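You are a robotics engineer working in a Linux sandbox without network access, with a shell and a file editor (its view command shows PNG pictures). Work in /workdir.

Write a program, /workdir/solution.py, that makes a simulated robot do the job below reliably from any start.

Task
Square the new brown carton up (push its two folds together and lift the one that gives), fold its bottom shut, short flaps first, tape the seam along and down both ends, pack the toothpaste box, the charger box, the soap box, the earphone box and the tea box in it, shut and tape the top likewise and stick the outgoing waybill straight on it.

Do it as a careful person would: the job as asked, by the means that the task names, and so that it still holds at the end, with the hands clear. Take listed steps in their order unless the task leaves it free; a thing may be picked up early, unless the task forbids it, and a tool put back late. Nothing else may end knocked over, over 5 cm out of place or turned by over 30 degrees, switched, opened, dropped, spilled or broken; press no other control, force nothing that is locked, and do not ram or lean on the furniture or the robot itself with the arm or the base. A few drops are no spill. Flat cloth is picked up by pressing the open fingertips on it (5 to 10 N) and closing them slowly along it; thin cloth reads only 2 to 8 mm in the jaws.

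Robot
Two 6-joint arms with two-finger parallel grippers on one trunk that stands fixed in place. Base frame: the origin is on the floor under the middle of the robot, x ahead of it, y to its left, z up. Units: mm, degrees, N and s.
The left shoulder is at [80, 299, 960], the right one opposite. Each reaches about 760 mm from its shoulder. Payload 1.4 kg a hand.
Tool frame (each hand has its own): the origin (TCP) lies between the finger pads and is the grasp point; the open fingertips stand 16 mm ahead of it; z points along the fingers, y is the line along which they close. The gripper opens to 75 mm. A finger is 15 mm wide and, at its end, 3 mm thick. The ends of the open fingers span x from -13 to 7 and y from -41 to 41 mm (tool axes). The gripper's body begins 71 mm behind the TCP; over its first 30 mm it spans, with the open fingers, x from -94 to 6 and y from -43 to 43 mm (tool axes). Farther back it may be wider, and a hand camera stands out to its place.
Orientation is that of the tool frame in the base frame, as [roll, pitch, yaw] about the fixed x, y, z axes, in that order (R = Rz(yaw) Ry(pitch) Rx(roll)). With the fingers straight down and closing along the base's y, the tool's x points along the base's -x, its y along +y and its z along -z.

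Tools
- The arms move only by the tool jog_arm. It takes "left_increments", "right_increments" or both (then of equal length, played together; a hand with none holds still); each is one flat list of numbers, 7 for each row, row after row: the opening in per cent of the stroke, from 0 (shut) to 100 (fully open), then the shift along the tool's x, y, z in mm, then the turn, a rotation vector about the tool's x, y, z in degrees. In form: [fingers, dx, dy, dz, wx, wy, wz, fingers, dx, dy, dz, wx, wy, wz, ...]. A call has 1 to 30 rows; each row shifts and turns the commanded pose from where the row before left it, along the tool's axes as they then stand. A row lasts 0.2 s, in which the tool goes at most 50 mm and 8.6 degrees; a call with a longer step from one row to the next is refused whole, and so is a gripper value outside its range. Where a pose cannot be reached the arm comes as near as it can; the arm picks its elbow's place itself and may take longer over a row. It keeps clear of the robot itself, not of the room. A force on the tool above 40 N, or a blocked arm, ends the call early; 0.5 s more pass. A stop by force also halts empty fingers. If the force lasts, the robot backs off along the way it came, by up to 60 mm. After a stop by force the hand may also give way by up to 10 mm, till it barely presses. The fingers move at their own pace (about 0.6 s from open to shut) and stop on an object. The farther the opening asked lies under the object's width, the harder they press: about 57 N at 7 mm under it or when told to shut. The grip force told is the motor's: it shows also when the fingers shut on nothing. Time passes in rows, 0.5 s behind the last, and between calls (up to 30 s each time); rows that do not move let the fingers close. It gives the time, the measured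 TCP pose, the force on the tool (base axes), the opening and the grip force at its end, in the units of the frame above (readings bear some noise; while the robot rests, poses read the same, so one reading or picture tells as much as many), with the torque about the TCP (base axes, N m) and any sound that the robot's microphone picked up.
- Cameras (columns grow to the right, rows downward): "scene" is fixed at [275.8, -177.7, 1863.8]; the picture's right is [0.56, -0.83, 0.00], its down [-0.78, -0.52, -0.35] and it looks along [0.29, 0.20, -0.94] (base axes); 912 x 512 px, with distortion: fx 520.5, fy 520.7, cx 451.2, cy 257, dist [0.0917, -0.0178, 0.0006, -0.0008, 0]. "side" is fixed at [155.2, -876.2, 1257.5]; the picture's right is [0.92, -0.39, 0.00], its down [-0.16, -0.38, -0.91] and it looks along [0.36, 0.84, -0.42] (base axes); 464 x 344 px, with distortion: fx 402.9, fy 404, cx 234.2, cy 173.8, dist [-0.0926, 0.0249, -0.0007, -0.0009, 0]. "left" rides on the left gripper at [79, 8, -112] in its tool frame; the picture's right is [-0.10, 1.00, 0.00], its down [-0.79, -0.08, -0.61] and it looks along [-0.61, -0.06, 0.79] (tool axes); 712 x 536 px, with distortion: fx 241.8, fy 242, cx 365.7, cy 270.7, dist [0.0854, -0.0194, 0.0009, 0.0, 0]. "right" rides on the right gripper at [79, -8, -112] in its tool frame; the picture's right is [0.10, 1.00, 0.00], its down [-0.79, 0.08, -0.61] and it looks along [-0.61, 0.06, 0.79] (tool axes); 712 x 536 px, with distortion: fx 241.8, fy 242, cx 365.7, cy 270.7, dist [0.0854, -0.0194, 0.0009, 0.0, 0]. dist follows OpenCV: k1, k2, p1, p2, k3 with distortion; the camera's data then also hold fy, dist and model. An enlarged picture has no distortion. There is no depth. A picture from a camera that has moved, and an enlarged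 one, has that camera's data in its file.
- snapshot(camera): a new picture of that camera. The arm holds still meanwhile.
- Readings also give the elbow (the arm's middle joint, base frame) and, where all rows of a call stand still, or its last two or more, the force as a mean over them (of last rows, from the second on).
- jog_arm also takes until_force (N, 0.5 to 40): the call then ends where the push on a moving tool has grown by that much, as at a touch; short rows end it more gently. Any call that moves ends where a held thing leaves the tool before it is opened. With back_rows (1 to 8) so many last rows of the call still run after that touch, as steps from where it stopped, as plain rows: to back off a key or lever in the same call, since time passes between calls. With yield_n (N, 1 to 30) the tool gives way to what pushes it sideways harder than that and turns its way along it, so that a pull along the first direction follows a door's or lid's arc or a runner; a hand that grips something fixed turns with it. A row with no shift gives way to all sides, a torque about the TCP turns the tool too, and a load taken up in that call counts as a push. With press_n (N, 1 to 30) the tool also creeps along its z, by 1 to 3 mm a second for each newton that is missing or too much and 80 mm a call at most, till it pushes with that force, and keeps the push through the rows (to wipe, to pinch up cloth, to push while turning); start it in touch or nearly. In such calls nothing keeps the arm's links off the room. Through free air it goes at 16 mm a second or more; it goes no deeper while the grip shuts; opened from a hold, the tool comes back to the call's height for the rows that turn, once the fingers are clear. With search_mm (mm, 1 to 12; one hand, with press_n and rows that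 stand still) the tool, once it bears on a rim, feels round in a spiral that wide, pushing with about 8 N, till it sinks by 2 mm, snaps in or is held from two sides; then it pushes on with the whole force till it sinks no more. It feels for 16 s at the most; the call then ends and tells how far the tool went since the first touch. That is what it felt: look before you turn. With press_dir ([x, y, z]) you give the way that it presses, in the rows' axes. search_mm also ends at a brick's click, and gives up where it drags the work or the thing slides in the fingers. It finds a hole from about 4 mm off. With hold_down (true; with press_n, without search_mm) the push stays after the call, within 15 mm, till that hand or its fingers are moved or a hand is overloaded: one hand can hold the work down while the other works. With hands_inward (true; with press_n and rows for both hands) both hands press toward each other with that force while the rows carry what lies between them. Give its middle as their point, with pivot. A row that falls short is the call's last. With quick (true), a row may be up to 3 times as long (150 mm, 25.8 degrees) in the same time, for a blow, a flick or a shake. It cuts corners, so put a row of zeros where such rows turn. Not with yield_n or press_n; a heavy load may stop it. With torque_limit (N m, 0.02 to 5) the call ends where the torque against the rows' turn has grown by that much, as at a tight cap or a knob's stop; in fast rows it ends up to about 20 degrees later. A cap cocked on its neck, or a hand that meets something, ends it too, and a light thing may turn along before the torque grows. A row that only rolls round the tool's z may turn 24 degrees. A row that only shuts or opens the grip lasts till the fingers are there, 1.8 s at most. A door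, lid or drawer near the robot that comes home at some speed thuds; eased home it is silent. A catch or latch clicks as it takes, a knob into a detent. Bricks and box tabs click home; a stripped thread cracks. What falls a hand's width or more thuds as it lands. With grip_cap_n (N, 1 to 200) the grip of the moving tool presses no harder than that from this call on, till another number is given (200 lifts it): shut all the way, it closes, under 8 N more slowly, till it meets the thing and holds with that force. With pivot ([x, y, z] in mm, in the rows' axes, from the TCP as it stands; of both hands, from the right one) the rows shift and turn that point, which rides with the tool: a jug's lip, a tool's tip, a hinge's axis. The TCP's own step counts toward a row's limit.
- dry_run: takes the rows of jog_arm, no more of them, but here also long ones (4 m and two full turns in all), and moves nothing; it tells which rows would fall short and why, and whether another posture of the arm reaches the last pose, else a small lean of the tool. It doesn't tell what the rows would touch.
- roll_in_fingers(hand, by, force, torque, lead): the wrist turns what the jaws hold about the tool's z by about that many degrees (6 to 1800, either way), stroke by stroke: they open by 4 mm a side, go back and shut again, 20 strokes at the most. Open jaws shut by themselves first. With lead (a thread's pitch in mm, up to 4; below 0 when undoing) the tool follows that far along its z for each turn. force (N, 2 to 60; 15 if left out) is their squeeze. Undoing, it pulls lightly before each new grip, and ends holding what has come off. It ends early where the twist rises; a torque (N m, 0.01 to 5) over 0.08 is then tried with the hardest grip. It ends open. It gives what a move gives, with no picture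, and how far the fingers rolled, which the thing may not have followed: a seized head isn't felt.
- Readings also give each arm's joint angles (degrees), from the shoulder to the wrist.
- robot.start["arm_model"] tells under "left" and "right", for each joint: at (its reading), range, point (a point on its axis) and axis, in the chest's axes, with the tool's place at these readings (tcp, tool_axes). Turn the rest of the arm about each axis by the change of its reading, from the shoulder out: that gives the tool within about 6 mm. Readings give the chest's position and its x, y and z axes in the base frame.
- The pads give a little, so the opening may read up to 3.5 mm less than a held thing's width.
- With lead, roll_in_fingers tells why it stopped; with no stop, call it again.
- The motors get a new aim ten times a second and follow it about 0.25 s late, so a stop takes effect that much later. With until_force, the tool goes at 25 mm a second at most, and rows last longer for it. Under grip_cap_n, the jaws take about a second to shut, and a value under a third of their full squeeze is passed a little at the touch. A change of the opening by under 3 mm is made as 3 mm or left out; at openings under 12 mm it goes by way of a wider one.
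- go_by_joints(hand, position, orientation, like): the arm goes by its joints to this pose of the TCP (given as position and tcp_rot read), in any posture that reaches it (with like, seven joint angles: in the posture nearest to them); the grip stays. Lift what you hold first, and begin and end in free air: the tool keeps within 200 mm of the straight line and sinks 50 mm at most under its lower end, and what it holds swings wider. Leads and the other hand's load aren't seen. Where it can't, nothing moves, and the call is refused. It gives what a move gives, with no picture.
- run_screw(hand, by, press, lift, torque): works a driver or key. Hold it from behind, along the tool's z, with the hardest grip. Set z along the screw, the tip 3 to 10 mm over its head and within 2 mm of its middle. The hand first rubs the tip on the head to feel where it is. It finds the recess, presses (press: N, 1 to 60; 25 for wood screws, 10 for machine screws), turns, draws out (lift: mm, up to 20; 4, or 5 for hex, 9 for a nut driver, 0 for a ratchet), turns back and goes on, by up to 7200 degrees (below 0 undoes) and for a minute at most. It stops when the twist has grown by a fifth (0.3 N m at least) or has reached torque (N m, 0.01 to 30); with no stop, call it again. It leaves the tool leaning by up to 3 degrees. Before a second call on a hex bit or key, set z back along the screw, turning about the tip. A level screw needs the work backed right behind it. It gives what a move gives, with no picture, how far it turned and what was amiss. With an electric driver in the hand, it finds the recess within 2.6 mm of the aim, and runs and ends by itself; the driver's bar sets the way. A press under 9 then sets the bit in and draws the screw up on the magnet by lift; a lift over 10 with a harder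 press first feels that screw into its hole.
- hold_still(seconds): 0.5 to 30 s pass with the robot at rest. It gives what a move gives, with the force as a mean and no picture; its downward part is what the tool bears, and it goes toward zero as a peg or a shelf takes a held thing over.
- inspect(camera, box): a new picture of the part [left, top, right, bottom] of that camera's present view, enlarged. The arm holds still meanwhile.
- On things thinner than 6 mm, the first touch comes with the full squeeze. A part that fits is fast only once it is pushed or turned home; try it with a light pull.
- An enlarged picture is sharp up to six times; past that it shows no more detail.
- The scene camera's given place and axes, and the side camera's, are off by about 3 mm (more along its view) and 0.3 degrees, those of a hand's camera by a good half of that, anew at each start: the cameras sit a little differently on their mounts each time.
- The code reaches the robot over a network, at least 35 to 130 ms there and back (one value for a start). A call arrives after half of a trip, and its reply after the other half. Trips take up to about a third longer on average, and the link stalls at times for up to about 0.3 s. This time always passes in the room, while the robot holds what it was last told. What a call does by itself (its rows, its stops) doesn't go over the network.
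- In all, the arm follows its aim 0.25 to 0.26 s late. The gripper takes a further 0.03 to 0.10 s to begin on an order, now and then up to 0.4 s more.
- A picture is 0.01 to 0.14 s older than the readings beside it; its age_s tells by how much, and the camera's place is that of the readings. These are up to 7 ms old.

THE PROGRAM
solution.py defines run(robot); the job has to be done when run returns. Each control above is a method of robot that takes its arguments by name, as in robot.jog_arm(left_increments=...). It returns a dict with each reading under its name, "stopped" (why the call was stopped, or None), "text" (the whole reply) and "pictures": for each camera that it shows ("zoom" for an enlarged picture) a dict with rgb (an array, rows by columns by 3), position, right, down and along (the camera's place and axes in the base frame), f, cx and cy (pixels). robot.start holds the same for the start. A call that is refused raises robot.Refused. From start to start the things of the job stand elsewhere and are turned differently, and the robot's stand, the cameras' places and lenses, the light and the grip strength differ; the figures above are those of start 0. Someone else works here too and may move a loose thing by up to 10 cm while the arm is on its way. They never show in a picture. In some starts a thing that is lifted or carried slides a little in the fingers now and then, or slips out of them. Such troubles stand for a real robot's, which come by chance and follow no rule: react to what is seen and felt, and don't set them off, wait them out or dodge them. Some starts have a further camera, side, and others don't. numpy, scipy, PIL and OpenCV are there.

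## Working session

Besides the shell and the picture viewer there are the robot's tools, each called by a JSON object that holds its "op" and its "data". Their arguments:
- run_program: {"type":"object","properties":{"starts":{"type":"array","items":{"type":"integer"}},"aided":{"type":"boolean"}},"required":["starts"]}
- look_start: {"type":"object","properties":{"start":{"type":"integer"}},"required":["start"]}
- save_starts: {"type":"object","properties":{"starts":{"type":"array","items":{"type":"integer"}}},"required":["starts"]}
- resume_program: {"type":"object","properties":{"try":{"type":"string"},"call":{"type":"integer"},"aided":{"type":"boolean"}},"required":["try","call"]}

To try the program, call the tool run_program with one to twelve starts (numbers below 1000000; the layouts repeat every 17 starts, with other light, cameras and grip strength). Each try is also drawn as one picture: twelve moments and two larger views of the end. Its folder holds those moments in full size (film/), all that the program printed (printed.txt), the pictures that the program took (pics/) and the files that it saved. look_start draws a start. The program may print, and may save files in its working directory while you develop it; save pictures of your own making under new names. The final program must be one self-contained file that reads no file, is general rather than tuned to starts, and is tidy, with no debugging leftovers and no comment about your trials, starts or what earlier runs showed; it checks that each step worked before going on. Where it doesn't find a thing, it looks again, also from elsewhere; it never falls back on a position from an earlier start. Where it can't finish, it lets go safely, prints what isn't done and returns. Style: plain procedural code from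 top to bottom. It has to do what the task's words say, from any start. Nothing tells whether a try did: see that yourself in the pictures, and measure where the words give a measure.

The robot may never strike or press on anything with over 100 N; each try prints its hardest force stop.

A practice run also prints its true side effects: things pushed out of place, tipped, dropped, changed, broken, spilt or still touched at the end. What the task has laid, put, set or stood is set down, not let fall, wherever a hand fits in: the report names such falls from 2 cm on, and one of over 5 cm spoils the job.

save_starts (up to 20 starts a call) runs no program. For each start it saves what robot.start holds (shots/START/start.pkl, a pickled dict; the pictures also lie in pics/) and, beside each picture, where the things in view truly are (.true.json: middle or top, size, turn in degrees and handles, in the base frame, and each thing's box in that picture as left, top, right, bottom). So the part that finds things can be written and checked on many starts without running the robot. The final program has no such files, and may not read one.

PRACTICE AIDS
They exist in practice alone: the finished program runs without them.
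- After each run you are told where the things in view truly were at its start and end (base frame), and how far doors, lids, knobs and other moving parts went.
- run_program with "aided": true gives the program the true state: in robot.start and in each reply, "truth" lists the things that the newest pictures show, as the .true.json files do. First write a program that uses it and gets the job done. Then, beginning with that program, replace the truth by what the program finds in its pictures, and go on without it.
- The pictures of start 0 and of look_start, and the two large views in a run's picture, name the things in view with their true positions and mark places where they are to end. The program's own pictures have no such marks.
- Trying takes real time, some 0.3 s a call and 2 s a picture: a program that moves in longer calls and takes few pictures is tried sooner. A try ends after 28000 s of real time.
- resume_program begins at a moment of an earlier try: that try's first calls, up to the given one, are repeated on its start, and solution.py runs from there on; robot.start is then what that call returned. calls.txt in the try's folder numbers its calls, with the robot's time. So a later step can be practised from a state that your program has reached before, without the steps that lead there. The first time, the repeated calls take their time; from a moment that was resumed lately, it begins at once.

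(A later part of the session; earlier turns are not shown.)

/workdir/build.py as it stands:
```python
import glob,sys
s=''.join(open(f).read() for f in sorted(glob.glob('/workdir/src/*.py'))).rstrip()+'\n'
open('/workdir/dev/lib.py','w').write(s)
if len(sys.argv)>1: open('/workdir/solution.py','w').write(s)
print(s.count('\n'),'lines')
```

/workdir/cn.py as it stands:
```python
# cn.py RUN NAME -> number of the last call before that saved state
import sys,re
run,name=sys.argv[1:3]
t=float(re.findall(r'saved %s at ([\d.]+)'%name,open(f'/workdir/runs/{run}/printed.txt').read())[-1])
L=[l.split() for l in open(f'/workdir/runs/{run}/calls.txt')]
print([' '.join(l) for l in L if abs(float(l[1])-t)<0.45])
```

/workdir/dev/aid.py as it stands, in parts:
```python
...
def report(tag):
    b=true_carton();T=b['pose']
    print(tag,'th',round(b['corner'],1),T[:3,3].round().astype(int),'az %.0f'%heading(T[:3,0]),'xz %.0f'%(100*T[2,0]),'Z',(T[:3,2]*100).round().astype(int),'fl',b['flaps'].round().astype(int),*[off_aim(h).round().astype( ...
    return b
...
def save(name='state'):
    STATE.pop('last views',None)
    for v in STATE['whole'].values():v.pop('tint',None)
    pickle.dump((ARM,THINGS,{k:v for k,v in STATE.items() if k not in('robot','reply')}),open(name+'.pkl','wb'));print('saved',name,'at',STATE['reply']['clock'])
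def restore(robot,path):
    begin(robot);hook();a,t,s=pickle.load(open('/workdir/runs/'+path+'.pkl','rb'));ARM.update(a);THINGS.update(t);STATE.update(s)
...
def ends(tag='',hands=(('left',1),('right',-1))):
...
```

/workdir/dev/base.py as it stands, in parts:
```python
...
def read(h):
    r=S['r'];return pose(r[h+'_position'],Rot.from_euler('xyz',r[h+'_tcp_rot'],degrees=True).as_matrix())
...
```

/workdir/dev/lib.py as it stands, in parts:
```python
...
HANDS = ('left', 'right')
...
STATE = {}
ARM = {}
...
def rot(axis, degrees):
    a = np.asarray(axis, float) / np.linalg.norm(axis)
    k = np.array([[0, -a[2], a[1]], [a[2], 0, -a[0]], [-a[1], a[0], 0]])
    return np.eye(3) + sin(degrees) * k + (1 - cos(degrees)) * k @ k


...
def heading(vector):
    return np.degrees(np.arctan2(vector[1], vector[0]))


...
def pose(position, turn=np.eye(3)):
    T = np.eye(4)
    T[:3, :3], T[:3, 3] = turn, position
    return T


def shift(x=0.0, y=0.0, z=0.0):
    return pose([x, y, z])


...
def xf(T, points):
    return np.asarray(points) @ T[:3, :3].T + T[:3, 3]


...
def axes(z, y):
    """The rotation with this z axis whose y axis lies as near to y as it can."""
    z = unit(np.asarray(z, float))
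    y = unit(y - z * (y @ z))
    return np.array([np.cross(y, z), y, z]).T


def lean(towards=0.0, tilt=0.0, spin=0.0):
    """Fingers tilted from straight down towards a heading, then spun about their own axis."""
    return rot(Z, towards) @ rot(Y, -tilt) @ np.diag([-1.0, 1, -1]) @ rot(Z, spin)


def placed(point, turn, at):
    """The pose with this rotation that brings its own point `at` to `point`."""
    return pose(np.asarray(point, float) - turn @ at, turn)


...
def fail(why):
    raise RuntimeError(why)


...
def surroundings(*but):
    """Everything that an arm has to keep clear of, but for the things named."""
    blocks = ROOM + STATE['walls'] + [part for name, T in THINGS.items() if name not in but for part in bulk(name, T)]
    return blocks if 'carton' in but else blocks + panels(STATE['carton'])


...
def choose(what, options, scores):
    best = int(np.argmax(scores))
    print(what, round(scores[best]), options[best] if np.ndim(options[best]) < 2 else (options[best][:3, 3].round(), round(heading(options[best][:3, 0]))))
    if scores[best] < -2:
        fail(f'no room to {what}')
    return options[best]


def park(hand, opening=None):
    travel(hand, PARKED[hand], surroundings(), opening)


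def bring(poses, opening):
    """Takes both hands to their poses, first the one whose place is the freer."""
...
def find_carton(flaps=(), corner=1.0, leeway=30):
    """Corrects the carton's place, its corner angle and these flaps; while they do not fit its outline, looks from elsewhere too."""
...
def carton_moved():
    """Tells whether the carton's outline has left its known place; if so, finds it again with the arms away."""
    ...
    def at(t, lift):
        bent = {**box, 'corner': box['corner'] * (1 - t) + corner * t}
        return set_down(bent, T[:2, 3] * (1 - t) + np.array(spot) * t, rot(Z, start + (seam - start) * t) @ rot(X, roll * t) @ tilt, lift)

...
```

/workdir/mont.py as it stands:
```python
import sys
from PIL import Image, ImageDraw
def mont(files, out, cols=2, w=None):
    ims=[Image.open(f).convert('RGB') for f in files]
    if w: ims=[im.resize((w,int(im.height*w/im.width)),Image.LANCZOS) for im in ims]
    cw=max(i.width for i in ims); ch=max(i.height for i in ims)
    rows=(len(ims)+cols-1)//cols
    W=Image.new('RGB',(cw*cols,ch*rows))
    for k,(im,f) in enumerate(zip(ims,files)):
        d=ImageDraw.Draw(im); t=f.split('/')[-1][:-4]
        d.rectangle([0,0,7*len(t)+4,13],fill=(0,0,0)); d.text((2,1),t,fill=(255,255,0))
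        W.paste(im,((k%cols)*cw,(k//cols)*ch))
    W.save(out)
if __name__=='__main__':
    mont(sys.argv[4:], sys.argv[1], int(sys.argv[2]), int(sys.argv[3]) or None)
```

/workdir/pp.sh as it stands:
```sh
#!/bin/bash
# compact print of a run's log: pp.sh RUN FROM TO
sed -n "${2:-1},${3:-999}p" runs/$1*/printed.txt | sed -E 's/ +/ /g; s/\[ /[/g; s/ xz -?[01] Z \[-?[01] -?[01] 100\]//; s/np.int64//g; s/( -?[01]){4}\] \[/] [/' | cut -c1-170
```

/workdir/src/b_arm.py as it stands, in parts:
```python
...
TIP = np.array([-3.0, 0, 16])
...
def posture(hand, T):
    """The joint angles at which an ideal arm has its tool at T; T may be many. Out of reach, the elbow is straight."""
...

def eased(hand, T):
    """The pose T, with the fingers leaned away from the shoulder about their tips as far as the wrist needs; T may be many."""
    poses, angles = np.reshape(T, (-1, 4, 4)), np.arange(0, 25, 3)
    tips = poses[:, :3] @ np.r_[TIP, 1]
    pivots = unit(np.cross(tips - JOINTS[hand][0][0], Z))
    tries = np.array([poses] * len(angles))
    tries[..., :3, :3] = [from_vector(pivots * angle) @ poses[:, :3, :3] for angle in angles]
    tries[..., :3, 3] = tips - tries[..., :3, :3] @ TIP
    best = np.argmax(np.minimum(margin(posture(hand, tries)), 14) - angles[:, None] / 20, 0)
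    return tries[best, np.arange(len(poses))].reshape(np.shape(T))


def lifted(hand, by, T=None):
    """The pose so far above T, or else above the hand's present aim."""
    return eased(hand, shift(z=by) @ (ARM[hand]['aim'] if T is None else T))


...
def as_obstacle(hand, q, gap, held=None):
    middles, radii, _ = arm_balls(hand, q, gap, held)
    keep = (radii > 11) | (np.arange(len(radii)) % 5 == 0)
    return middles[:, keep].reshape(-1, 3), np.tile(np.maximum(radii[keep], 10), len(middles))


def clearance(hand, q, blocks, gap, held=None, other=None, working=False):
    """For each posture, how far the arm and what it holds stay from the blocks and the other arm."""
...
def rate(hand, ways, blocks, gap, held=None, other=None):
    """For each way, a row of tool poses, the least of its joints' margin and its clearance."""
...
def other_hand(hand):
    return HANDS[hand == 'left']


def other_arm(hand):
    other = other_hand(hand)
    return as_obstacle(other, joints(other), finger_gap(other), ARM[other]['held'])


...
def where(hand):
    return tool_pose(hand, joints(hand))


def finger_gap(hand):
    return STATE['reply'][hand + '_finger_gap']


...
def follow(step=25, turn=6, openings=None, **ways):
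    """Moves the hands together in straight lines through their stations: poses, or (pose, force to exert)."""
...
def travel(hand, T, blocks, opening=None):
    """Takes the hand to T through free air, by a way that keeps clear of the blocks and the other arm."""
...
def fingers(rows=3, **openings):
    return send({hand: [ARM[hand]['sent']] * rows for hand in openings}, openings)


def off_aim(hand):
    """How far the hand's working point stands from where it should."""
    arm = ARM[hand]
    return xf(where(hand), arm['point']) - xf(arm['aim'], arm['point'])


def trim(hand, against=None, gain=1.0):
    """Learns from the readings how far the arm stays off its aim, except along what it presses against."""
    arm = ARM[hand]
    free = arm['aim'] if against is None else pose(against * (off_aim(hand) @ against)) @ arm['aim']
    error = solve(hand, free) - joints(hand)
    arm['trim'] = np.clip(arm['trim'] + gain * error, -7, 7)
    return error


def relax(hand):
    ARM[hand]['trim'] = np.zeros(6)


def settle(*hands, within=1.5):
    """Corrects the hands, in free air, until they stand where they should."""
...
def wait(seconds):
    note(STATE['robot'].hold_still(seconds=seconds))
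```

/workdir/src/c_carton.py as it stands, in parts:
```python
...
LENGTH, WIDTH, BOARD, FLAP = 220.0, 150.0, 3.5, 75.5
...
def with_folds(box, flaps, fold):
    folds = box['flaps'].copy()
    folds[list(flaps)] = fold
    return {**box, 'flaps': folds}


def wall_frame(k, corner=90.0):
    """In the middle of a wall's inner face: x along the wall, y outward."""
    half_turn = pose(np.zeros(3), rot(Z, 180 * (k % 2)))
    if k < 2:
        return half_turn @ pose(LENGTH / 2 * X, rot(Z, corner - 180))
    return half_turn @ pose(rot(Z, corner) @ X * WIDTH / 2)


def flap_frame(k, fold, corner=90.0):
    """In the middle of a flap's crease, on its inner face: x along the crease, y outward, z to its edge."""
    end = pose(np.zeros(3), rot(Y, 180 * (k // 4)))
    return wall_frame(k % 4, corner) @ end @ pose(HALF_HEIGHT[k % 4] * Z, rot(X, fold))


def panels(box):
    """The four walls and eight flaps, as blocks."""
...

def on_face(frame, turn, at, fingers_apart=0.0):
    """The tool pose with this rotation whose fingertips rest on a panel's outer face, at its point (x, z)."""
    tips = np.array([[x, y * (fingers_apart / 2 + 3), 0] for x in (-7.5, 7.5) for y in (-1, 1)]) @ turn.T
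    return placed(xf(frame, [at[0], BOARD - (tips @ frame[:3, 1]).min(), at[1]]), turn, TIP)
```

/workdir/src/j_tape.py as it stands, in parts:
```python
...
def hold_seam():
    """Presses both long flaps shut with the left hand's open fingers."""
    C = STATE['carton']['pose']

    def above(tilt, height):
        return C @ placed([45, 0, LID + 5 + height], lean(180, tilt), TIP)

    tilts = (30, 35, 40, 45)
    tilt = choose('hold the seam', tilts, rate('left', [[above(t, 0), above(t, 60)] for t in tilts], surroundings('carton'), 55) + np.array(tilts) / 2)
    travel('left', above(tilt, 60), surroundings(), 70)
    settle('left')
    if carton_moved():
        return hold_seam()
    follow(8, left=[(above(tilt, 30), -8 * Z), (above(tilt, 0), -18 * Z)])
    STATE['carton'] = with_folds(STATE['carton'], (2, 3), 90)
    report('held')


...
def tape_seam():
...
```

View /workdir/runs/083_start0/film.png

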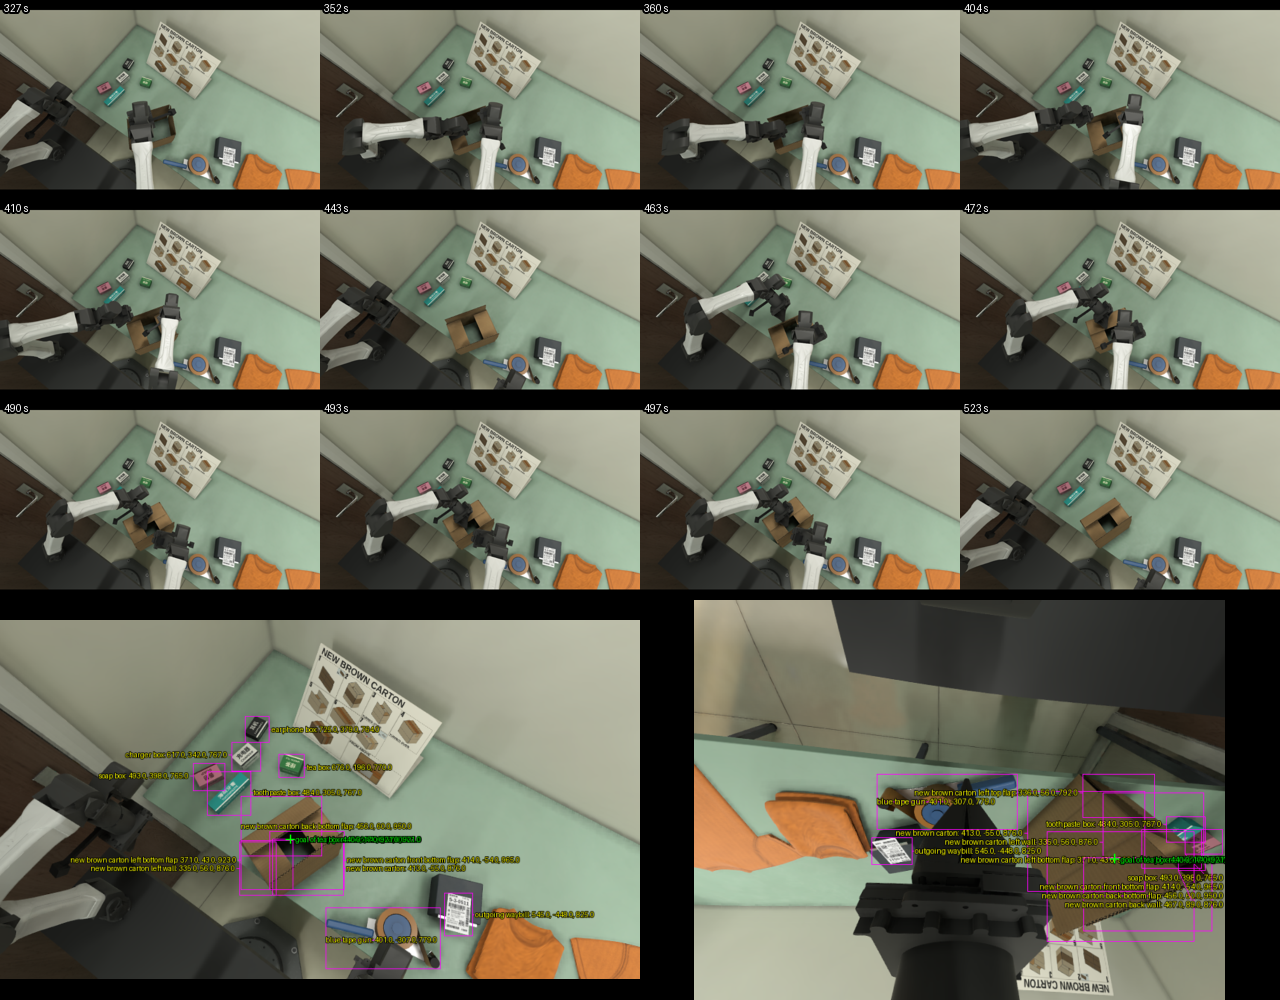

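```bash
cd /workdir
python3 - <<'E'
p='src/b_arm.py';s=open(p).read()
s=s.replace('''def trim(hand, against=None, gain=1.0):
    """Learns from the readings how far the arm stays off its aim, except along what it presses against."""
    arm = ARM[hand]
    free = arm['aim'] if against is None else pose(against * (off_aim(hand) @ against)) @ arm['aim']
''','''def trim(hand, against=None, gain=1.0, turning=True):
    """Learns from the readings how far the arm stays off its aim, except along what it presses against."""
    arm = ARM[hand]
    free = arm['aim'] if turning else shift(*-off_aim(hand)) @ where(hand)
    free = free if against is None else pose(against * (off_aim(hand) @ against)) @ free
''')
open(p,'w').write(s)
p='src/c_carton.py';s=open(p).read()
a=s.index('def on_face')
s=s[:a]+'''def on_face(frame, turn, at, tip):
    """The tool pose with this rotation whose fingertip rests on a panel's outer face, at its point (x, z)."""
    reach = np.abs(frame[:3, 1] @ turn) @ [7.5, 2.5, 0]
    return placed(xf(frame, [at[0], BOARD + reach, at[1]]), turn, tip)
'''
open(p,'w').write(s)
E
cat > src/h_flaps.py <<'E'


# ---------------------------------------------------------------- folding the flaps
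# A style of folding is the hand's rotation and the point of it that pushes.

FLEX = 0.7      # mm by which fingers and card give for each N, unseen by the motors
FOLDER = ('left', 'right', 'right', 'left')
PUSH_SPOTS = ((0, 58), (-8, 58), (-10, 58), (0, 58))
OVERBENT = 146


def touching(k, style, fold, force=0):
    """The pose in which the hand rests on a flap that is folded thus, and its push."""
    box = STATE['carton']
    frame = box['pose'] @ flap_frame(k, fold, box['corner'])
    return on_face(frame @ shift(0, -FLEX * force), style[0], PUSH_SPOTS[k], style[1]), -force * frame[:3, 1]


def on_flap(k, style, fold, force=0):
    T, push = touching(k, style, fold, force)
    return eased(FOLDER[k], T, style[1]), push


def folding_ways(k, last):
    """The styles in which a flap can be folded this far, the folds and poses that they pass, and their scores.

    Past square the shut fingers push. Otherwise the upper one of the open fingers does, and the lower one ends on the wall.
    """
    box, hand = STATE['carton'], FOLDER[k]
    wall = (box['pose'] @ wall_frame(k))[:3, :3]
    if last == OVERBENT:
        styles = [(lean(heading(-wall[:, 1]), tilt, spin + half), TIP)
                  for tilt in range(-20, 41, 10) for spin in range(-30, 31, 10) for half in (0, 180)]
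    else:
        styles = [(wall @ rot(X, -tilt) @ rot(Y, slant) @ axes(-Z, flip * Y), TIP - 39 * flip * Y)
                  for tilt in (32, 38) for slant in range(-40, 41, 10) for flip in (1, -1)]
    folds, gap = [-22, 20, *np.arange(last, 45, -20)[::-1]], 75 * (last != OVERBENT)
    ways = np.array([eased(hand, [touching(k, style, fold)[0] for fold in folds], style[1]) for style in styles])
    states = [surroundings('carton') + panels(with_folds(box, [k], max(fold, 0))) for fold in folds]
    if k == 1 and gap:
        states[-1] += [panels(with_folds(box, [3], fold))[7] for fold in (30, 60)]
    scores = [rate(hand, ways[:, j:j + 1], state, gap) for j, state in enumerate(states)]
    return styles, folds, ways, np.min(scores + [clearance(hand, posture(hand, ways[:, -1]), panels(box)[k:k + 1], 0) + 12], 0)


def pinching(held, grip, k, fold):
    """The pose of the hand that pinches one flap while another is folded thus.

    The unbraced carton would shear under the first push; leaning the pinched flap in presses its free end on the table.
    """
    return STATE['carton']['pose'] @ flap_frame(held, np.interp(fold, (30, 80), (18, 8)) * (k == 0)) @ grip


def beside(hand, ways, others):
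    """A score for how far each way stays from the other arm; a soft arm is told to go well beyond where it stands."""
    gaps = np.min([clearance(hand, q, [], 40, None, other) for q, other in zip(posture(hand, ways).transpose(1, 0, 2), others)], 0)
    return np.minimum(gaps, gaps / 3)


def overall(*scores):
    """The least of these scores, with a little regard for the others."""
    scores = np.minimum(25, np.broadcast_arrays(*scores))
    return scores.min(0) + scores.sum(0) / 20


def push_flap(k, style, last, anchor):
    """Folds a flap step by step, going on only when the fingers have caught up. anchor gives the other hand's station."""
    hand, fold = FOLDER[k], 36
    ARM[hand]['point'] = style[1]
    follow(10, **{hand: on_flap(k, style, 0)})
    for _ in range(20):
        push = on_flap(k, style, fold, 7.5 + 1.5 * (k > 1))
        if not follow(12, **{hand: push, other_hand(hand): anchor(fold, push[1] * [1, 1, 0])}):
            break
        report('flap %d %d' % (k, fold))
        _, lag, out = (off_aim(hand) - off_aim(other_hand(hand)) * [1, 1, 0]) @ (STATE['carton']['pose'] @ flap_frame(k, fold))[:3, :3]
        caught_up = lag < 6 + 3 * (fold == 88) and out > -10
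        if caught_up and fold == last:
            STATE['carton'] = with_folds(STATE['carton'], [k], 90)
            return
        trim(hand, gain=0.7)
        trim(other_hand(hand), Z, 0.6, turning=False)
        fold = min(last, fold + 13 * caught_up)
    fail('a flap does not fold')


def fold_pinching(k, last, held, s):
    """Folds a flap while the other hand holds the light carton by a standing flap. Unless it is overbent, stays on it."""
    box, hand = STATE['carton'], FOLDER[k]
    holder = other_hand(hand)
    styles, folds, ways, scores = folding_ways(k, last)
    grips = [pose([s, BOARD / 2, 56], rot(Y, slant) @ axes(-Z, flip * Y)) for slant in range(-45, 46, 5) for flip in (1, -1)]
    standing = box['pose'] @ flap_frame(held, box['flaps'][held], box['corner'])
    grip_scores = rate(holder, [[lifted(holder, 45, standing @ grip), standing @ grip, pinching(held, grip, k, 0)] for grip in grips],
                       surroundings('carton') + [panels(box)[4 + j] for j in range(4) if j != held], 45)
    pairs = [(i, j) for j in np.flatnonzero(grip_scores > -2) for i in np.argsort(-scores)[:25]]
    gaps = {j: beside(hand, ways, [as_obstacle(holder, posture(holder, pinching(held, grips[j], k, fold)), 20) for fold in folds])
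            for j in {j for _, j in pairs}}
    i, j = choose('fold a flap', pairs, [overall(scores[i], grip_scores[j], gaps[j][i]) for i, j in pairs])
    print('   apart', [round(scores[i]), round(grip_scores[j]), round(gaps[j][i])])
    style, grip = styles[i], grips[j]
    bring({hand: ways[i][0], holder: lifted(holder, 45, standing @ grip)}, {hand: 100 * (last != OVERBENT), holder: 60})
    if carton_moved():
        return fold_pinching(k, last, held, s)
    follow(12, **{holder: standing @ grip})
    settle(holder)
    fingers(5, **{holder: 0})
    report('pinched %.1f' % finger_gap(holder))
    if not 1 < finger_gap(holder) < 7:
        fail('the flap is not between the fingers')
    follow(8, 4, **{holder: (pinching(held, grip, k, 0), -5 * Z)})
    STATE['carton'] = {**box, 'corner': 90}
    push_flap(k, style, last, lambda fold, push: (pinching(held, grip, k, fold), -push - 5 * Z))
    pinch = pinching(held, grip, k, last)
    if last == OVERBENT:
        wait(12)
        relax(hand)
        follow(12, **{hand: off_flap(k, style, last), holder: pinch})
    relax(holder)
    follow(**{holder: pinch})
    fingers(4, **{holder: 60})
    follow(15, **{holder: lifted(holder, 45, pinch)})
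    return style


def fold_pressing(k):
    """Folds a long flap and stays on it, while the other hand holds the carton where it has just folded one."""
    hand = FOLDER[k]
    styles, folds, ways, scores = folding_ways(k, 88)
    gaps = beside(hand, ways, [other_arm(hand)] * len(folds))
    i = choose('fold a flap', range(len(styles)), overall(scores, gaps))
    print('   apart', [round(scores[i]), round(gaps[i])])
    travel(hand, ways[i][0], surroundings(), 100)
    settle(hand)
    pressing = ARM[other_hand(hand)]['aim']
    push_flap(k, styles[i], 88, lambda fold, push: (pressing, -push - 13 * Z))
    return styles[i]


def off_flap(k, style, last):
    """The stations by which the fingers let a flap spring back and leave it."""
    return [on_flap(k, style, last - 25, 4), on_flap(k, style, 0.55 * last), lifted(FOLDER[k], 35, on_flap(k, style, 0.3 * last)[0])]


def withdraw(flaps=()):
    for hand in HANDS:
        ARM[hand]['point'] = TIP
        park(hand)
    find_carton(flaps)
    report('rest')


def fold_short_flaps(packed):
    """They are bent far in, so that they stay down; over the boxes there is room for that at one end only."""
    fold_pinching(0, OVERBENT, 1, 0)
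    withdraw()
    save('short0')
    if not packed:
        fold_pinching(1, OVERBENT, 3, -85)
        withdraw()
        save('shorts')


def fold_long_flaps(packed):
    if packed:
        short = fold_pinching(1, 92, 3, -85)
        far = fold_pressing(3)
        relax('right')
        follow(15, right=[on_flap(1, short, 90), lifted('right', 50, on_flap(1, short, 50)[0])])
    else:
        far = fold_pinching(3, 88, 2, -25)
    near = fold_pressing(2)
    follow(left=on_flap(3, far, 88, 14), right=on_flap(2, near, 88, 14))
    wait(10)
    for hand in HANDS:
        relax(hand)
    follow(12, left=off_flap(3, far, 90), right=off_flap(2, near, 90))
    STATE['carton'] = with_folds(STATE['carton'], (2, 3), 53)
    withdraw((2, 3))


def fold_flaps(packed):
    fold_short_flaps(packed)
    fold_long_flaps(packed)
E
python3 - <<'E'
p='/workdir/src/b_arm.py';s=open(p).read()
s=s.replace("def eased(hand, T):","def eased(hand, T, tip=TIP):").replace("np.r_[TIP, 1]\n    pivots","np.r_[tip, 1]\n    pivots").replace("tries[..., :3, :3] @ TIP","tries[..., :3, :3] @ tip")
open(p,'w').write(s)
E
python3 build.py; python3 cn.py 083 shorts; python3 cn.py 083 short0; cat t16.py; cat dev/fake.py
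```

```text
1698 lines
import sys; sys.path.insert(0,'/workdir/dev')
from fake import *
for L in map(int,sys.argv[1:]):
    r=fake(L);site=work_site();t0=time.time()
    lib.print=lambda *a:LOG.append(str(a[1])) if 'apart' in str(a[0]) else 0
    def lying():STATE['carton']=set_down({**flat_carton(375,20,90),'corner':88},(site[0]-30,-20),rot(Z,90)@rot(X,-90))
    def bottom():STATE['carton']=set_down(carton(np.eye(4),88),site[:2],rot(Z,site[2]))
    def top():STATE['carton']=set_down(carton(np.eye(4),92,[0]*4+[90]*4),site[:2],rot(Z,site[2]));LOG.append('|')
    def gun():STATE['stand']=gun_stand();move_gun(STATE['stand'])
    for f in(gun,lying,stand_up,bottom,lambda:fold_flaps(False),tape_seam,top,lambda:fold_flaps(True),tape_seam):
        try:f()
        except RuntimeError as e:
            import traceback;LOG.append('<'+str(e)+' @'+'>'.join(f.name for f in traceback.extract_tb(e.__traceback__)[1:4])+'>');break
    print(L,*LOG,round(time.time()-t0))
from off import *
import copy
LAY=pickle.load(open('/workdir/dev/layouts.pkl','rb'))
GUNS={}
class Fake:
    class Refused(Exception):pass
    def __init__(s):
        s.T={h:PARKED[h].copy() for h in HANDS};s.gap={h:75. for h in HANDS};s.t=0;s.n=0;s.width={h:2.6 for h in HANDS};s.start=s.reply()
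    def reply(s):
        r=dict(stopped=None,text='',clock=s.t)
        for h in HANDS:
            T=links(h,ARM[h]['q'])[1] if h in ARM and s.n else s.T[h]
            r.update({h+'_position':T[:3,3],h+'_tcp_rot':Rotation.from_matrix(T[:3,:3]).as_euler('xyz',degrees=True),h+'_finger_gap':s.gap[h],h+'_contact_force':np.zeros(3),h+'_grip_force':0})
        return r
    def jog_arm(s,**k):
        s.n+=1
        for h in HANDS:
            if h+'_increments' in k:
                r=np.reshape(k[h+'_increments'],(-1,7));s.gap[h]=max(r[-1,0]*.75,s.width[h]);n=len(r)
        s.t+=.2*n+.6;return s.reply()
    def hold_still(s,seconds):s.t+=seconds;return s.reply()
def fake(layout):
    STATE.clear();ARM.clear();THINGS.clear();r=Fake();begin(r);L=copy.deepcopy(LAY[layout])
    THINGS.update(L['things']);STATE.update(walls=L['walls'],front=L['front'],left=L['left'],carton=flat_carton(*L['flat']))
    if 'gun' not in THINGS:THINGS['gun']=pose([L['front']+60,L['flat'][1]-300,TABLE])
    lib.report=lambda tag:None;lib.save=lambda n:0;lib.print=lambda *a:None
    lib.find_carton=lambda *a,**k:0
    lib.carton_moved=lambda:False
    def ft(name,hand):r.width[hand]=SHAPES[name][0]['size'][1]-1.5
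    lib.find_thing=ft
    def lg(hand,o,f=lib.__dict__.setdefault('_let_go',lib.let_go)):r.width[hand]=2.6;f(hand,o)
    lib.let_go=lg
    lib.find_near=lambda *a:0
    lib.look=lambda *a,**k:None
    LOG.clear();lib.choose=quiet_choose
    return r
LOG=[]
def quiet_choose(what,options,scores):
    b=int(np.argmax(scores));LOG.append(f'{what.split()[0]}:{scores[b]:.0f}')
    if scores[b]<-2:fail('no room to '+what)
    return options[b]Traceback (most recent call last):
  File "/workdir/cn.py", line 4, in <module>
    t=float(re.findall(r'saved %s at ([\d.]+)'%name,open(f'/workdir/runs/{run}/printed.txt').read())[-1])
                                                    ~~~~^^^^^^^^^^^^^^^^^^^^^^^^^^^^^^^^^^^^
FileNotFoundError: [Errno 2] No such file or directory: '/workdir/runs/083/printed.txt'
Traceback (most recent call last):
  File "/workdir/cn.py", line 4, in <module>
    t=float(re.findall(r'saved %s at ([\d.]+)'%name,open(f'/workdir/runs/{run}/printed.txt').read())[-1])
                                                    ~~~~^^^^^^^^^^^^^^^^^^^^^^^^^^^^^^^^^^^^
FileNotFoundError: [Errno 2] No such file or directory: '/workdir/runs/083/printed.txt'
```

```bash
cd /workdir && python3 cn.py 083_start0 shorts; python3 cn.py 083_start0 short0; python3 -W ignore t16.py 0 16 9
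```

```text
['334 442.2 s jog_arm', '335 442.3 s inspect', '336 442.6 s snapshot', '337 442.6 s snapshot']
['269 385.8 s jog_arm', '270 385.9 s inspect', '271 386.2 s snapshot']
0 take:12 turn:23 take:12 pinch:20 fold:11 [9, 31, 15] fold:15 [12, 50, 20] fold:22 [19, 25, 28] fold:9 [13, 8] hold:35 hold:71 hold:33 | fold:11 [9, 31, 15] fold:19 [15, 50, 45] fold:16 [19, 14] fold:9 [13, 8] hold:20 hold:68 hold:36 12
16 take:12 turn:9 take:12 pinch:20 fold:11 [9, 31, 15] fold:15 [12, 50, 20] fold:22 [19, 25, 28] fold:9 [13, 8] hold:29 hold:71 hold:33 | fold:11 [9, 31, 15] fold:19 [15, 50, 45] fold:16 [19, 14] fold:9 [13, 8] hold:18 hold:68 hold:36 12
9 take:6 turn:26 take:6 pinch:20 fold:11 [9, 31, 15] fold:15 [12, 50, 20] fold:22 [19, 25, 28] fold:9 [13, 8] hold:33 hold:71 hold:33 | fold:11 [9, 31, 15] fold:19 [15, 50, 45] fold:16 [19, 14] fold:9 [13, 8] hold:18 hold:68 hold:36 12
```

```bash
cd /workdir && cat > solution.py <<'E'
import sys; sys.path.insert(0,'/workdir/dev')
from aid import *
def run(robot):
    restore(robot,'083_start0/short0')
    fold_pinching(1, OVERBENT, 3, -85); withdraw(); save('shorts')
    fold_long_flaps(False); save('folded')
E
```

```text
(no output)
```

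{"op": "resume_program", "data": {"try": "083_start0", "call": 271, "aided": true}}

```text
start 0: the program ran to its end; ended at 511 s after 118 calls; force stops 0; side effects: none; picture: runs/084_start0/film.png
truly, at the start (base frame, mm): new brown carton middle [505.0, 99.0, 752.0], turned -68.0 degrees; toothpaste box middle [484.0, 305.0, 767.0], turned -7.0 degrees; new brown carton inside top [463.0, 82.0, 828.0], turned -68.0 degrees; charger box middle [617.0, 342.0, 767.0], turned -9.0 degrees; soap box middle [493.0, 398.0, 765.0], turned 154.0 degrees; earphone box middle [725.0, 379.0, 764.0], turned 6.0 degrees; tea box middle [676.0, 196.0, 770.0], turned 105.0 degrees; outgoing waybill middle [545.0, -448.0, 825.0], turned -69.0 degrees; new brown carton front bottom flap middle [422.0, 66.0, 752.0], turned to 0.0 degrees (shut 90.0, open 0.0); new brown carton left bottom flap middle [413.0, 100.0, 758.0], turned to 0.0 degrees (shut 90.0, open 0.0); new brown carton back bottom flap middle [478.0, -74.0, 761.0], turned to 0.0 degrees (shut 90.0, open 0.0); new brown carton left wall middle [492.0, 131.0, 758.0], turned to 2.0 degrees (shut 90.0, open 0.0); new brown carton right bottom flap middle [495.0, -105.0, 754.0], turned to -0.0 degrees (shut 90.0, open 0.0); door lever middle [189.0, 572.0, 1021.0], turned to -0.0 degrees (shut 0.0, open 40.0); new brown carton left top flap middle [571.0, 163.0, 758.0], turned to 0.0 degrees (shut 90.0, open 0.0); new brown carton back wall middle [560.0, -41.0, 761.0], turned to 178.0 degrees (shut 90.0, open 0.0)
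truly, at the end (base frame, mm): new brown carton middle [371.0, -100.0, 876.0], turned -33.0 degrees; toothpaste box middle [484.0, 305.0, 767.0], turned -7.0 degrees; new brown carton inside top [413.0, -35.0, 921.0], turned -33.0 degrees; charger box middle [617.0, 342.0, 767.0], turned -9.0 degrees; soap box middle [493.0, 398.0, 765.0], turned 154.0 degrees; earphone box middle [725.0, 379.0, 764.0], turned 6.0 degrees; tea box middle [676.0, 196.0, 770.0], turned 105.0 degrees; outgoing waybill middle [545.0, -448.0, 825.0], turned -69.0 degrees; door lever middle [189.0, 572.0, 1021.0], turned to -0.0 degrees (shut 0.0, open 40.0); new brown carton front bottom flap middle [388.0, -74.0, 950.0], turned to 53.3 degrees (shut 90.0, open 0.0); blue tape gun middle [401.0, -307.0, 779.0], turned -69.0 degrees; new brown carton left wall middle [322.0, 24.0, 876.0], turned to 87.6 degrees (shut 90.0, open 0.0); new brown carton front top flap middle [370.0, -100.0, 788.0], turned to -1.2 degrees (shut 90.0, open 0.0); new brown carton left bottom flap middle [353.0, 2.0, 923.0], turned to 90.7 degrees (shut 90.0, open 0.0); new brown carton right bottom flap middle [478.0, -76.0, 921.0], turned to 92.6 degrees (shut 90.0, open 0.0); new brown carton left top flap middle [322.0, 24.0, 792.0], turned to 1.1 degrees (shut 90.0, open 0.0)
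truly, parts that move: new brown carton front bottom flap turns from 90 (shut) to 0 (open) degrees: 0 at the start, 0 to 90.5 on the way, 53.3 at the end; new brown carton left bottom flap turns from 90 (shut) to 0 (open) degrees: 0 at the start, 0 to 149.1 on the way, 90.7 at the end; new brown carton back bottom flap turns from 90 (shut) to 0 (open) degrees: 0 at the start, 0 to 90.5 on the way, 53.4 at the end; new brown carton left wall turns from 90 (shut) to 0 (open) degrees: 2 at the start, 2 to 92.4 on the way, 87.6 at the end; new brown carton right bottom flap turns from 90 (shut) to 0 (open) degrees: -0 at the start, -0.1 to 152.8 on the way, 92.6 at the end; door lever turns from 0 (shut) to 40 (open) degrees: -0 at the start, -0 to -0 on the way, -0 at the end; new brown carton left top flap turns from 90 (shut) to 0 (open) degrees: 0 at the start, 0 to 1.2 on the way, 1.1 at the end; new brown carton back wall turns from 90 (shut) to 0 (open) degrees: 178 at the start, 87.6 to 178 on the way, 92.4 at the end
9
flap 1 127 th 92.4 [414 -41 876] az 143 xz -0 Z [  0   0 100] fl [ 91 137   0   1   1   0  -1   0] [-2  1 -2] [11 -2  1] give 60 24
flap 1 140 th 92.4 [415 -40 876] az 144 xz -0 Z [  0   0 100] fl [ 91 148   0   1   1   0  -1   0] [-2  2 -3] [ 9 -3  3] give 66 24
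flap 1 146 th 92.4 [415 -40 876] az 144 xz -0 Z [  0   0 100] fl [ 91 152   0   1   1   0  -1   0] [-2  1 -3] [ 8 -1  4] give 68 23
  found [406. -44.] 143.9 90.1 [90. 90.  0.  0.  0.  0.  0.  0.] 1.0
rest th 91.2 [414 -39 875] az 144 xz -0 Z [  0   1 100] fl [90 93  0  1  1  0  0  0] [-3  2 -2] [-1  3  0] give 4 6
saved shorts at 442.8
fold a flap 22 (np.int64(0), np.int64(26))
   apart [19, 26, 25]
pinched 2.6 th 90.6 [414 -39 876] az 145 xz 0 Z [  0   0 100] fl [90 93  1  0  1  0  0  0] [-1 -1  0] [-2 -2  1] give 5 7
flap 3 36 th 90.2 [412 -42 876] az 145 xz -0 Z [  0   0 100] fl [90 93  2 42  1  0  0  0] [-3  1 -5] [-3 -2 -1] give 41 33
flap 3 49 th 90.2 [411 -42 876] az 145 xz 0 Z [  0   0 100] fl [90 93  2 54  1  0  0  0] [-1  4 -4] [-3 -2 -1] give 42 27
flap 3 62 th 90.1 [412 -42 876] az 145 xz 0 Z [  0   0 100] fl [90 93  2 76  1  0  0  0] [  0   4 -10] [-4 -3 -1] give 45 21
flap 3 62 th 90.0 [411 -42 876] az 145 xz 0 Z [  0   0 100] fl [90 93  2 76  1  0  0  0] [-1  4 -9] [-3 -3 -1] give 40 23
flap 3 62 th 90.0 [411 -42 876] az 145 xz 0 Z [  0   0 100] fl [90 93  3 77  1  0  0  0] [-2  2 -9] [-3 -3 -1] give 35 24
flap 3 75 th 89.9 [412 -43 876] az 145 xz 0 Z [  0   0 100] fl [90 93  4 84  1  0  0  0] [ 1  4 -4] [-3 -2 -1] give 37 17
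flap 3 88 th 90.1 [413 -41 876] az 145 xz -0 Z [  0   0 100] fl [90 93  4 90  1  0  0  1] [ 0 -2  3] [-1 -3 -1] give 42 12
fold a flap 12 5
   apart [16, 10]
flap 2 36 th 90.1 [413 -41 875] az 145 xz -0 Z [  0   0 100] fl [91 92 47 90  1  0  0  1] [-4 -5  3] [-1 -1 -7] give 72 19
flap 2 49 th 90.1 [413 -41 875] az 145 xz 0 Z [  0   0 100] fl [91 92 59 90  1  0  0  1] [-4 -5  3] [-3 -4 -7] give 69 20
flap 2 62 th 90.1 [413 -41 875] az 145 xz -0 Z [  0   0 100] fl [91 92 74 90  1  0  0  1] [-2 -4  2] [-5 -5 -9] give 66 21
flap 2 75 th 90.1 [414 -39 875] az 145 xz 0 Z [  0   0 100] fl [91 92 88 90  1  0  0  3] [ 0 -1  2] [-5 -5 -9] give 66 22
flap 2 88 th 90.1 [417 -36 875] az 145 xz -0 Z [  0   0 100] fl [92 92 90 90  1  0  0  6] [3 4 1] [-3 -3  1] give 66 30
  found [407. -42.] 146.2 89.2 [90. 90. 55. 52.  0.  0.  0.  0.] 0.94
rest th 87.6 [415 -37 875] az 147 xz 1 Z [  1   0 100] fl [91 93 53 53  1  0 -1  6] [-3 -1 -2] [1 2 0] give 4 7
saved folded at 510.1
```

```bash
cd /workdir && ./pp.sh 084 1 26
```

```text
fold a flap 19 ((66), (0))
 apart [16, 50, 20]
pinched 2.6 th 88.4 [412 -36 876] az 144 fl [91 3 0 1] [0 -1 0] [9 3 13] give 6 4
flap 1 36 th 87.4 [408 -37 876] az 143 fl [91 47 0 1] [0 -2 0] [-9 5 -10] give 12 34
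flap 1 49 th 87.4 [407 -37 876] az 143 fl [91 50 0 1] [0 -1 0] [-3 -1 -4] give 12 33
flap 1 62 th 87.4 [407 -37 876] az 143 fl [91 60 0 1] [0 0 0] [0 -2 1] give 17 30
flap 1 75 th 87.5 [407 -37 876] az 143 fl [91 76 0 1] [0 0 -1] [1 -2 1] give 25 23
flap 1 88 th 87.5 [407 -37 876] az 143 fl [91 94 0 1] [0 0 -1] [2 -3 -1] give 34 24
flap 1 101 th 87.4 [407 -37 876] az 143 fl [91 112 0 1] [0 0 -1] [5 -6 -2] give 44 26
flap 1 114 th 89.5 [410 -39 876] az 143 fl [91 129 0 1] [-1 1 -1] [8 -6 -3] give 53 19
flap 1 127 th 92.4 [414 -41 876] az 143 fl [91 137 0 1] [-2 1 -2] [11 -2 1] give 60 24
flap 1 140 th 92.4 [415 -40 876] az 144 fl [91 148 0 1] [-2 2 -3] [9 -3 3] give 66 24
flap 1 146 th 92.4 [415 -40 876] az 144 fl [91 152 0 1] [-2 1 -3] [8 -1 4] give 68 23
 found [406. -44.] 143.9 90.1 [90. 90. 0. 0. 0. 0. 0. 0.] 1.0
rest th 91.2 [414 -39 875] az 144 fl [90 93 0 1] [-3 2 -2] [-1 3 0] give 4 6
saved shorts at 442.8
fold a flap 22 ((0), (26))
 apart [19, 26, 25]
pinched 2.6 th 90.6 [414 -39 876] az 145 fl [90 93 1 0] [-1 -1 0] [-2 -2 1] give 5 7
flap 3 36 th 90.2 [412 -42 876] az 145 fl [90 93 2 42] [-3 1 -5] [-3 -2 -1] give 41 33
flap 3 49 th 90.2 [411 -42 876] az 145 fl [90 93 2 54] [-1 4 -4] [-3 -2 -1] give 42 27
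flap 3 62 th 90.1 [412 -42 876] az 145 fl [90 93 2 76] [0 4 -10] [-4 -3 -1] give 45 21
flap 3 62 th 90.0 [411 -42 876] az 145 fl [90 93 2 76] [-1 4 -9] [-3 -3 -1] give 40 23
flap 3 62 th 90.0 [411 -42 876] az 145 fl [90 93 3 77] [-2 2 -9] [-3 -3 -1] give 35 24
flap 3 75 th 89.9 [412 -43 876] az 145 fl [90 93 4 84] [1 4 -4] [-3 -2 -1] give 37 17
flap 3 88 th 90.1 [413 -41 876] az 145 fl [90 93 4 90] [0 -2 3] [-1 -3 -1] give 42 12
```

```bash
cd /workdir
python3 - <<'E'
p='src/j_tape.py';s=open(p).read()
s=s.replace("[(above(tilt, 30), -8 * Z), (above(tilt, 0), -18 * Z)]","[above(tilt, 35), (above(tilt, 15), -9 * Z), (above(tilt, 0), -18 * Z)]")
open(p,'w').write(s)
p='src/h_flaps.py';s=open(p).read()
s=s.replace("-push - 13 * Z","-push - 11 * Z").replace("88, 14), right=on_flap(2, near, 88, 14)","88, 12), right=on_flap(2, near, 88, 12)")
open(p,'w').write(s)
E
python3 build.py; python3 cn.py 084_start0 folded; cat > solution.py <<'E'
import sys; sys.path.insert(0,'/workdir/dev')
from aid import *
def run(robot):
    restore(robot,'084_start0/folded')
    tape_seam(); save('taped'); ends()
E
```

```text
1698 lines
['386 510.1 s jog_arm', '387 510.2 s inspect']
```

{"op": "resume_program", "data": {"try": "084_start0", "call": 387, "aided": true}}

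```text
start 0: the program ran to its end; ended at 662 s after 101 calls; force stops 0; side effects: none; picture: runs/085_start0/film.png
truly, at the start (base frame, mm): new brown carton middle [505.0, 99.0, 752.0], turned -68.0 degrees; toothpaste box middle [484.0, 305.0, 767.0], turned -7.0 degrees; new brown carton inside top [463.0, 82.0, 828.0], turned -68.0 degrees; charger box middle [617.0, 342.0, 767.0], turned -9.0 degrees; soap box middle [493.0, 398.0, 765.0], turned 154.0 degrees; earphone box middle [725.0, 379.0, 764.0], turned 6.0 degrees; tea box middle [676.0, 196.0, 770.0], turned 105.0 degrees; outgoing waybill middle [545.0, -448.0, 825.0], turned -69.0 degrees; new brown carton front bottom flap middle [422.0, 66.0, 752.0], turned to 0.0 degrees (shut 90.0, open 0.0); new brown carton left bottom flap middle [413.0, 100.0, 758.0], turned to 0.0 degrees (shut 90.0, open 0.0); new brown carton back bottom flap middle [478.0, -74.0, 761.0], turned to 0.0 degrees (shut 90.0, open 0.0); new brown carton left wall middle [492.0, 131.0, 758.0], turned to 2.0 degrees (shut 90.0, open 0.0); new brown carton right bottom flap middle [495.0, -105.0, 754.0], turned to -0.0 degrees (shut 90.0, open 0.0); door lever middle [189.0, 572.0, 1021.0], turned to -0.0 degrees (shut 0.0, open 40.0); new brown carton left top flap middle [571.0, 163.0, 758.0], turned to 0.0 degrees (shut 90.0, open 0.0); new brown carton back wall middle [560.0, -41.0, 761.0], turned to 178.0 degrees (shut 90.0, open 0.0)
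truly, at the end (base frame, mm): new brown carton middle [384.0, -103.0, 876.0], turned -28.0 degrees; toothpaste box middle [484.0, 305.0, 767.0], turned -7.0 degrees; new brown carton inside top [420.0, -35.0, 921.0], turned -28.0 degrees; charger box middle [617.0, 342.0, 767.0], turned -9.0 degrees; soap box middle [493.0, 398.0, 765.0], turned 154.0 degrees; earphone box middle [725.0, 379.0, 764.0], turned 6.0 degrees; tea box middle [676.0, 196.0, 770.0], turned 105.0 degrees; outgoing waybill middle [545.0, -448.0, 825.0], turned -69.0 degrees; door lever middle [189.0, 572.0, 1021.0], turned to -0.0 degrees (shut 0.0, open 40.0); new brown carton front bottom flap middle [402.0, -69.0, 927.0], turned to 90.3 degrees (shut 90.0, open 0.0); blue tape gun middle [405.0, -308.0, 779.0], turned -69.0 degrees; new brown carton left bottom flap middle [357.0, -3.0, 923.0], turned to 90.6 degrees (shut 90.0, open 0.0); new brown carton left wall middle [325.0, 17.0, 876.0], turned to 87.5 degrees (shut 90.0, open 0.0); new brown carton front top flap middle [384.0, -103.0, 788.0], turned to 0.2 degrees (shut 90.0, open 0.0); new brown carton right bottom flap middle [489.0, -70.0, 922.0], turned to 92.6 degrees (shut 90.0, open 0.0); new brown carton back bottom flap middle [444.0, -4.0, 927.0], turned to 90.3 degrees (shut 90.0, open 0.0)
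truly, parts that move: new brown carton front bottom flap turns from 90 (shut) to 0 (open) degrees: 0 at the start, 0 to 90.5 on the way, 90.3 at the end; new brown carton left bottom flap turns from 90 (shut) to 0 (open) degrees: 0 at the start, 0 to 93 on the way, 90.6 at the end; new brown carton back bottom flap turns from 90 (shut) to 0 (open) degrees: 0 at the start, 0 to 90.5 on the way, 90.3 at the end; new brown carton left wall turns from 90 (shut) to 0 (open) degrees: 2 at the start, 2 to 92.4 on the way, 87.5 at the end; new brown carton right bottom flap turns from 90 (shut) to 0 (open) degrees: -0 at the start, -0 to 152.8 on the way, 92.6 at the end; door lever turns from 0 (shut) to 40 (open) degrees: -0 at the start, -0 to -0 on the way, -0 at the end; new brown carton left top flap turns from 90 (shut) to 0 (open) degrees: 0 at the start, 0 to 1.2 on the way, 1 at the end; new brown carton back wall turns from 90 (shut) to 0 (open) degrees: 178 at the start, 87.6 to 178 on the way, 92.5 at the end
  near gun 0.4 [-2.  2.] 0
hold the gun 31 (array([42.,  0., 25.]), 0)
  near gun 0.34 [2. 2.] 0
  gap 21.9 [-1.   0.  -0.9]
hold the seam 71 45
held th 87.4 [415 -38 875] az 147 xz 0 Z [  0   0 100] fl [91 93 90 90  1  0 -1  6] [-11   9 -12] [-1 -1 -2] give 119 20
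saved gun at 540.7
  roll [-140.    4.  -49.] 0
  roll [-121.    7.  -50.] 0
  roll [-117.    4.  -50.] 0  rip
  roll [-117.    7.  -34.] 0  rip
  roll [-118.    6.  -15.] 0  rip
  roll [-119.    4.   -0.] 0
  roll [-111.    2.   12.] 0
  roll [-102.    6.   14.] 0
  roll [-97.   5.  14.] 2
  roll [-94.   9.  12.] 3  rip
  roll [-93.   9.  11.] 4
  roll [-76.   5.  10.] 9  rip
  roll [-50.   7.  10.] 13  rip
first part th 87.4 [415 -38 875] az 147 xz 0 Z [  0   0 100] fl [91 93 90 90  1  0 -1  6] [-11   9 -12] [ 0 -2  0] give 119 39
hold the lid 40 (array([392.,  58., 943.]), 154)
  roll [-20.   7.  10.] 22  rip
  roll [ 7.  5. 10.] 29  rip
  roll [36.  5. 10.] 35  rip
  roll [64.  5.  9.] 42  rip
  roll [93.  5.  9.] 49  rip
second part th 87.4 [414 -38 875] az 147 xz 0 Z [  0   0 100] fl [91 93 90 90  1  0 -1  0] [-1  1 -1] [ 1 -1  0] give 66 37
saved edge at 589.0
  roll [111.   3.  11.] 52  rip
  roll [120.   0.  12.] 52
  roll [137.   3.   8.] 54
  roll [142.   1.   3.] 54
  roll [141.   4. -12.] 54
  roll [131.   2. -12.] 54
  roll [127.   4. -12.] 54
  roll [119.   8. -11.] 54  rip
  roll [119.   3. -24.] 54  rip
  roll [118.   2. -38.] 54  rip
  roll [119.   2. -53.] 54
  roll [119.   2. -65.] 54
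far wall th 87.4 [423 -36 875] az 152 xz 0 Z [  0   0 100] fl [91 93 90 90  1  0 -1 -2] [-1  1 -1] [2 3 3] give 70 33
  roll [120.   5. -68.] 48
  roll [120.   5. -68.] 42
  roll [122.   0. -61.] 36
  roll [124.  -8. -51.] 30
  roll [127. -12. -44.] 24
  roll [142.  -7. -55.] 24
  roll [142.  28. -87.] 35
cut th 87.5 [423 -37 875] az 152 xz -0 Z [  0   0 100] fl [91 93 90 90  1  0 -1 -2] [-2  0  1] [  1 -28 -26] give 7 32
  found [416. -42.] 151.4 87.2 [90. 90. 90. 90.  0.  0.  0.  0.] 0.97
taped th 87.5 [423 -37 875] az 152 xz 0 Z [  0   1 100] fl [91 93 90 90  1  0  0 -2] [-4  0 -2] [-1  2  1] give 3 5 heard: snap
saved taped at 641.6
```

```bash
cd /workdir && ./pp.sh 085 1 30; ls runs/085_start0
```

```text
 near gun 0.4 [-2. 2.] 0
hold the gun 31 (array([42., 0., 25.]), 0)
 near gun 0.34 [2. 2.] 0
 gap 21.9 [-1. 0. -0.9]
hold the seam 71 45
held th 87.4 [415 -38 875] az 147 fl [91 93 90 90 1 0 -1 6] [-11 9 -12] [-1 -1 -2] give 119 20
saved gun at 540.7
 roll [-140. 4. -49.] 0
 roll [-121. 7. -50.] 0
 roll [-117. 4. -50.] 0 rip
 roll [-117. 7. -34.] 0 rip
 roll [-118. 6. -15.] 0 rip
 roll [-119. 4. -0.] 0
 roll [-111. 2. 12.] 0
 roll [-102. 6. 14.] 0
 roll [-97. 5. 14.] 2
 roll [-94. 9. 12.] 3 rip
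 roll [-93. 9. 11.] 4
 roll [-76. 5. 10.] 9 rip
 roll [-50. 7. 10.] 13 rip
first part th 87.4 [415 -38 875] az 147 fl [91 93 90 90 1 0 -1 6] [-11 9 -12] [0 -2 0] give 119 39
hold the lid 40 (array([392., 58., 943.]), 154)
 roll [-20. 7. 10.] 22 rip
 roll [7. 5. 10.] 29 rip
 roll [36. 5. 10.] 35 rip
 roll [64. 5. 9.] 42 rip
 roll [93. 5. 9.] 49 rip
second part th 87.4 [414 -38 875] az 147 fl [91 93 90 90] [-1 1 -1] [1 -1 0] give 66 37
saved edge at 589.0
 roll [111. 3. 11.] 52 rip
calls.txt
edge.pkl
end_left.png
end_right.png
film
film.png
gun.pkl
pics
printed.txt
solution.py
taped.pkl
```

```bash
cd /workdir && python3 mont.py m 2 700 runs/085_start0/end_left.png runs/085_start0/end_right.png; ls view | head -3
```

```text
a.png
b.png
c1.pngTraceback (most recent call last):
    format = EXTENSION[ext]
             ~~~~~~~~~^^^^^
KeyError: ''

The above exception was the direct cause of the following exception:

Traceback (most recent call last):
  File "/workdir/mont.py", line 15, in <module>
    mont(sys.argv[4:], sys.argv[1], int(sys.argv[2]), int(sys.argv[3]) or None)
    ~~~~^^^^^^^^^^^^^^^^^^^^^^^^^^^^^^^^^^^^^^^^^^^^^^^^^^^^^^^^^^^^^^^^^^^^^^^
  File "/workdir/mont.py", line 13, in mont
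    W.save(out)
    ~~~~~~^^^^^
ValueError: unknown file extension: 
```

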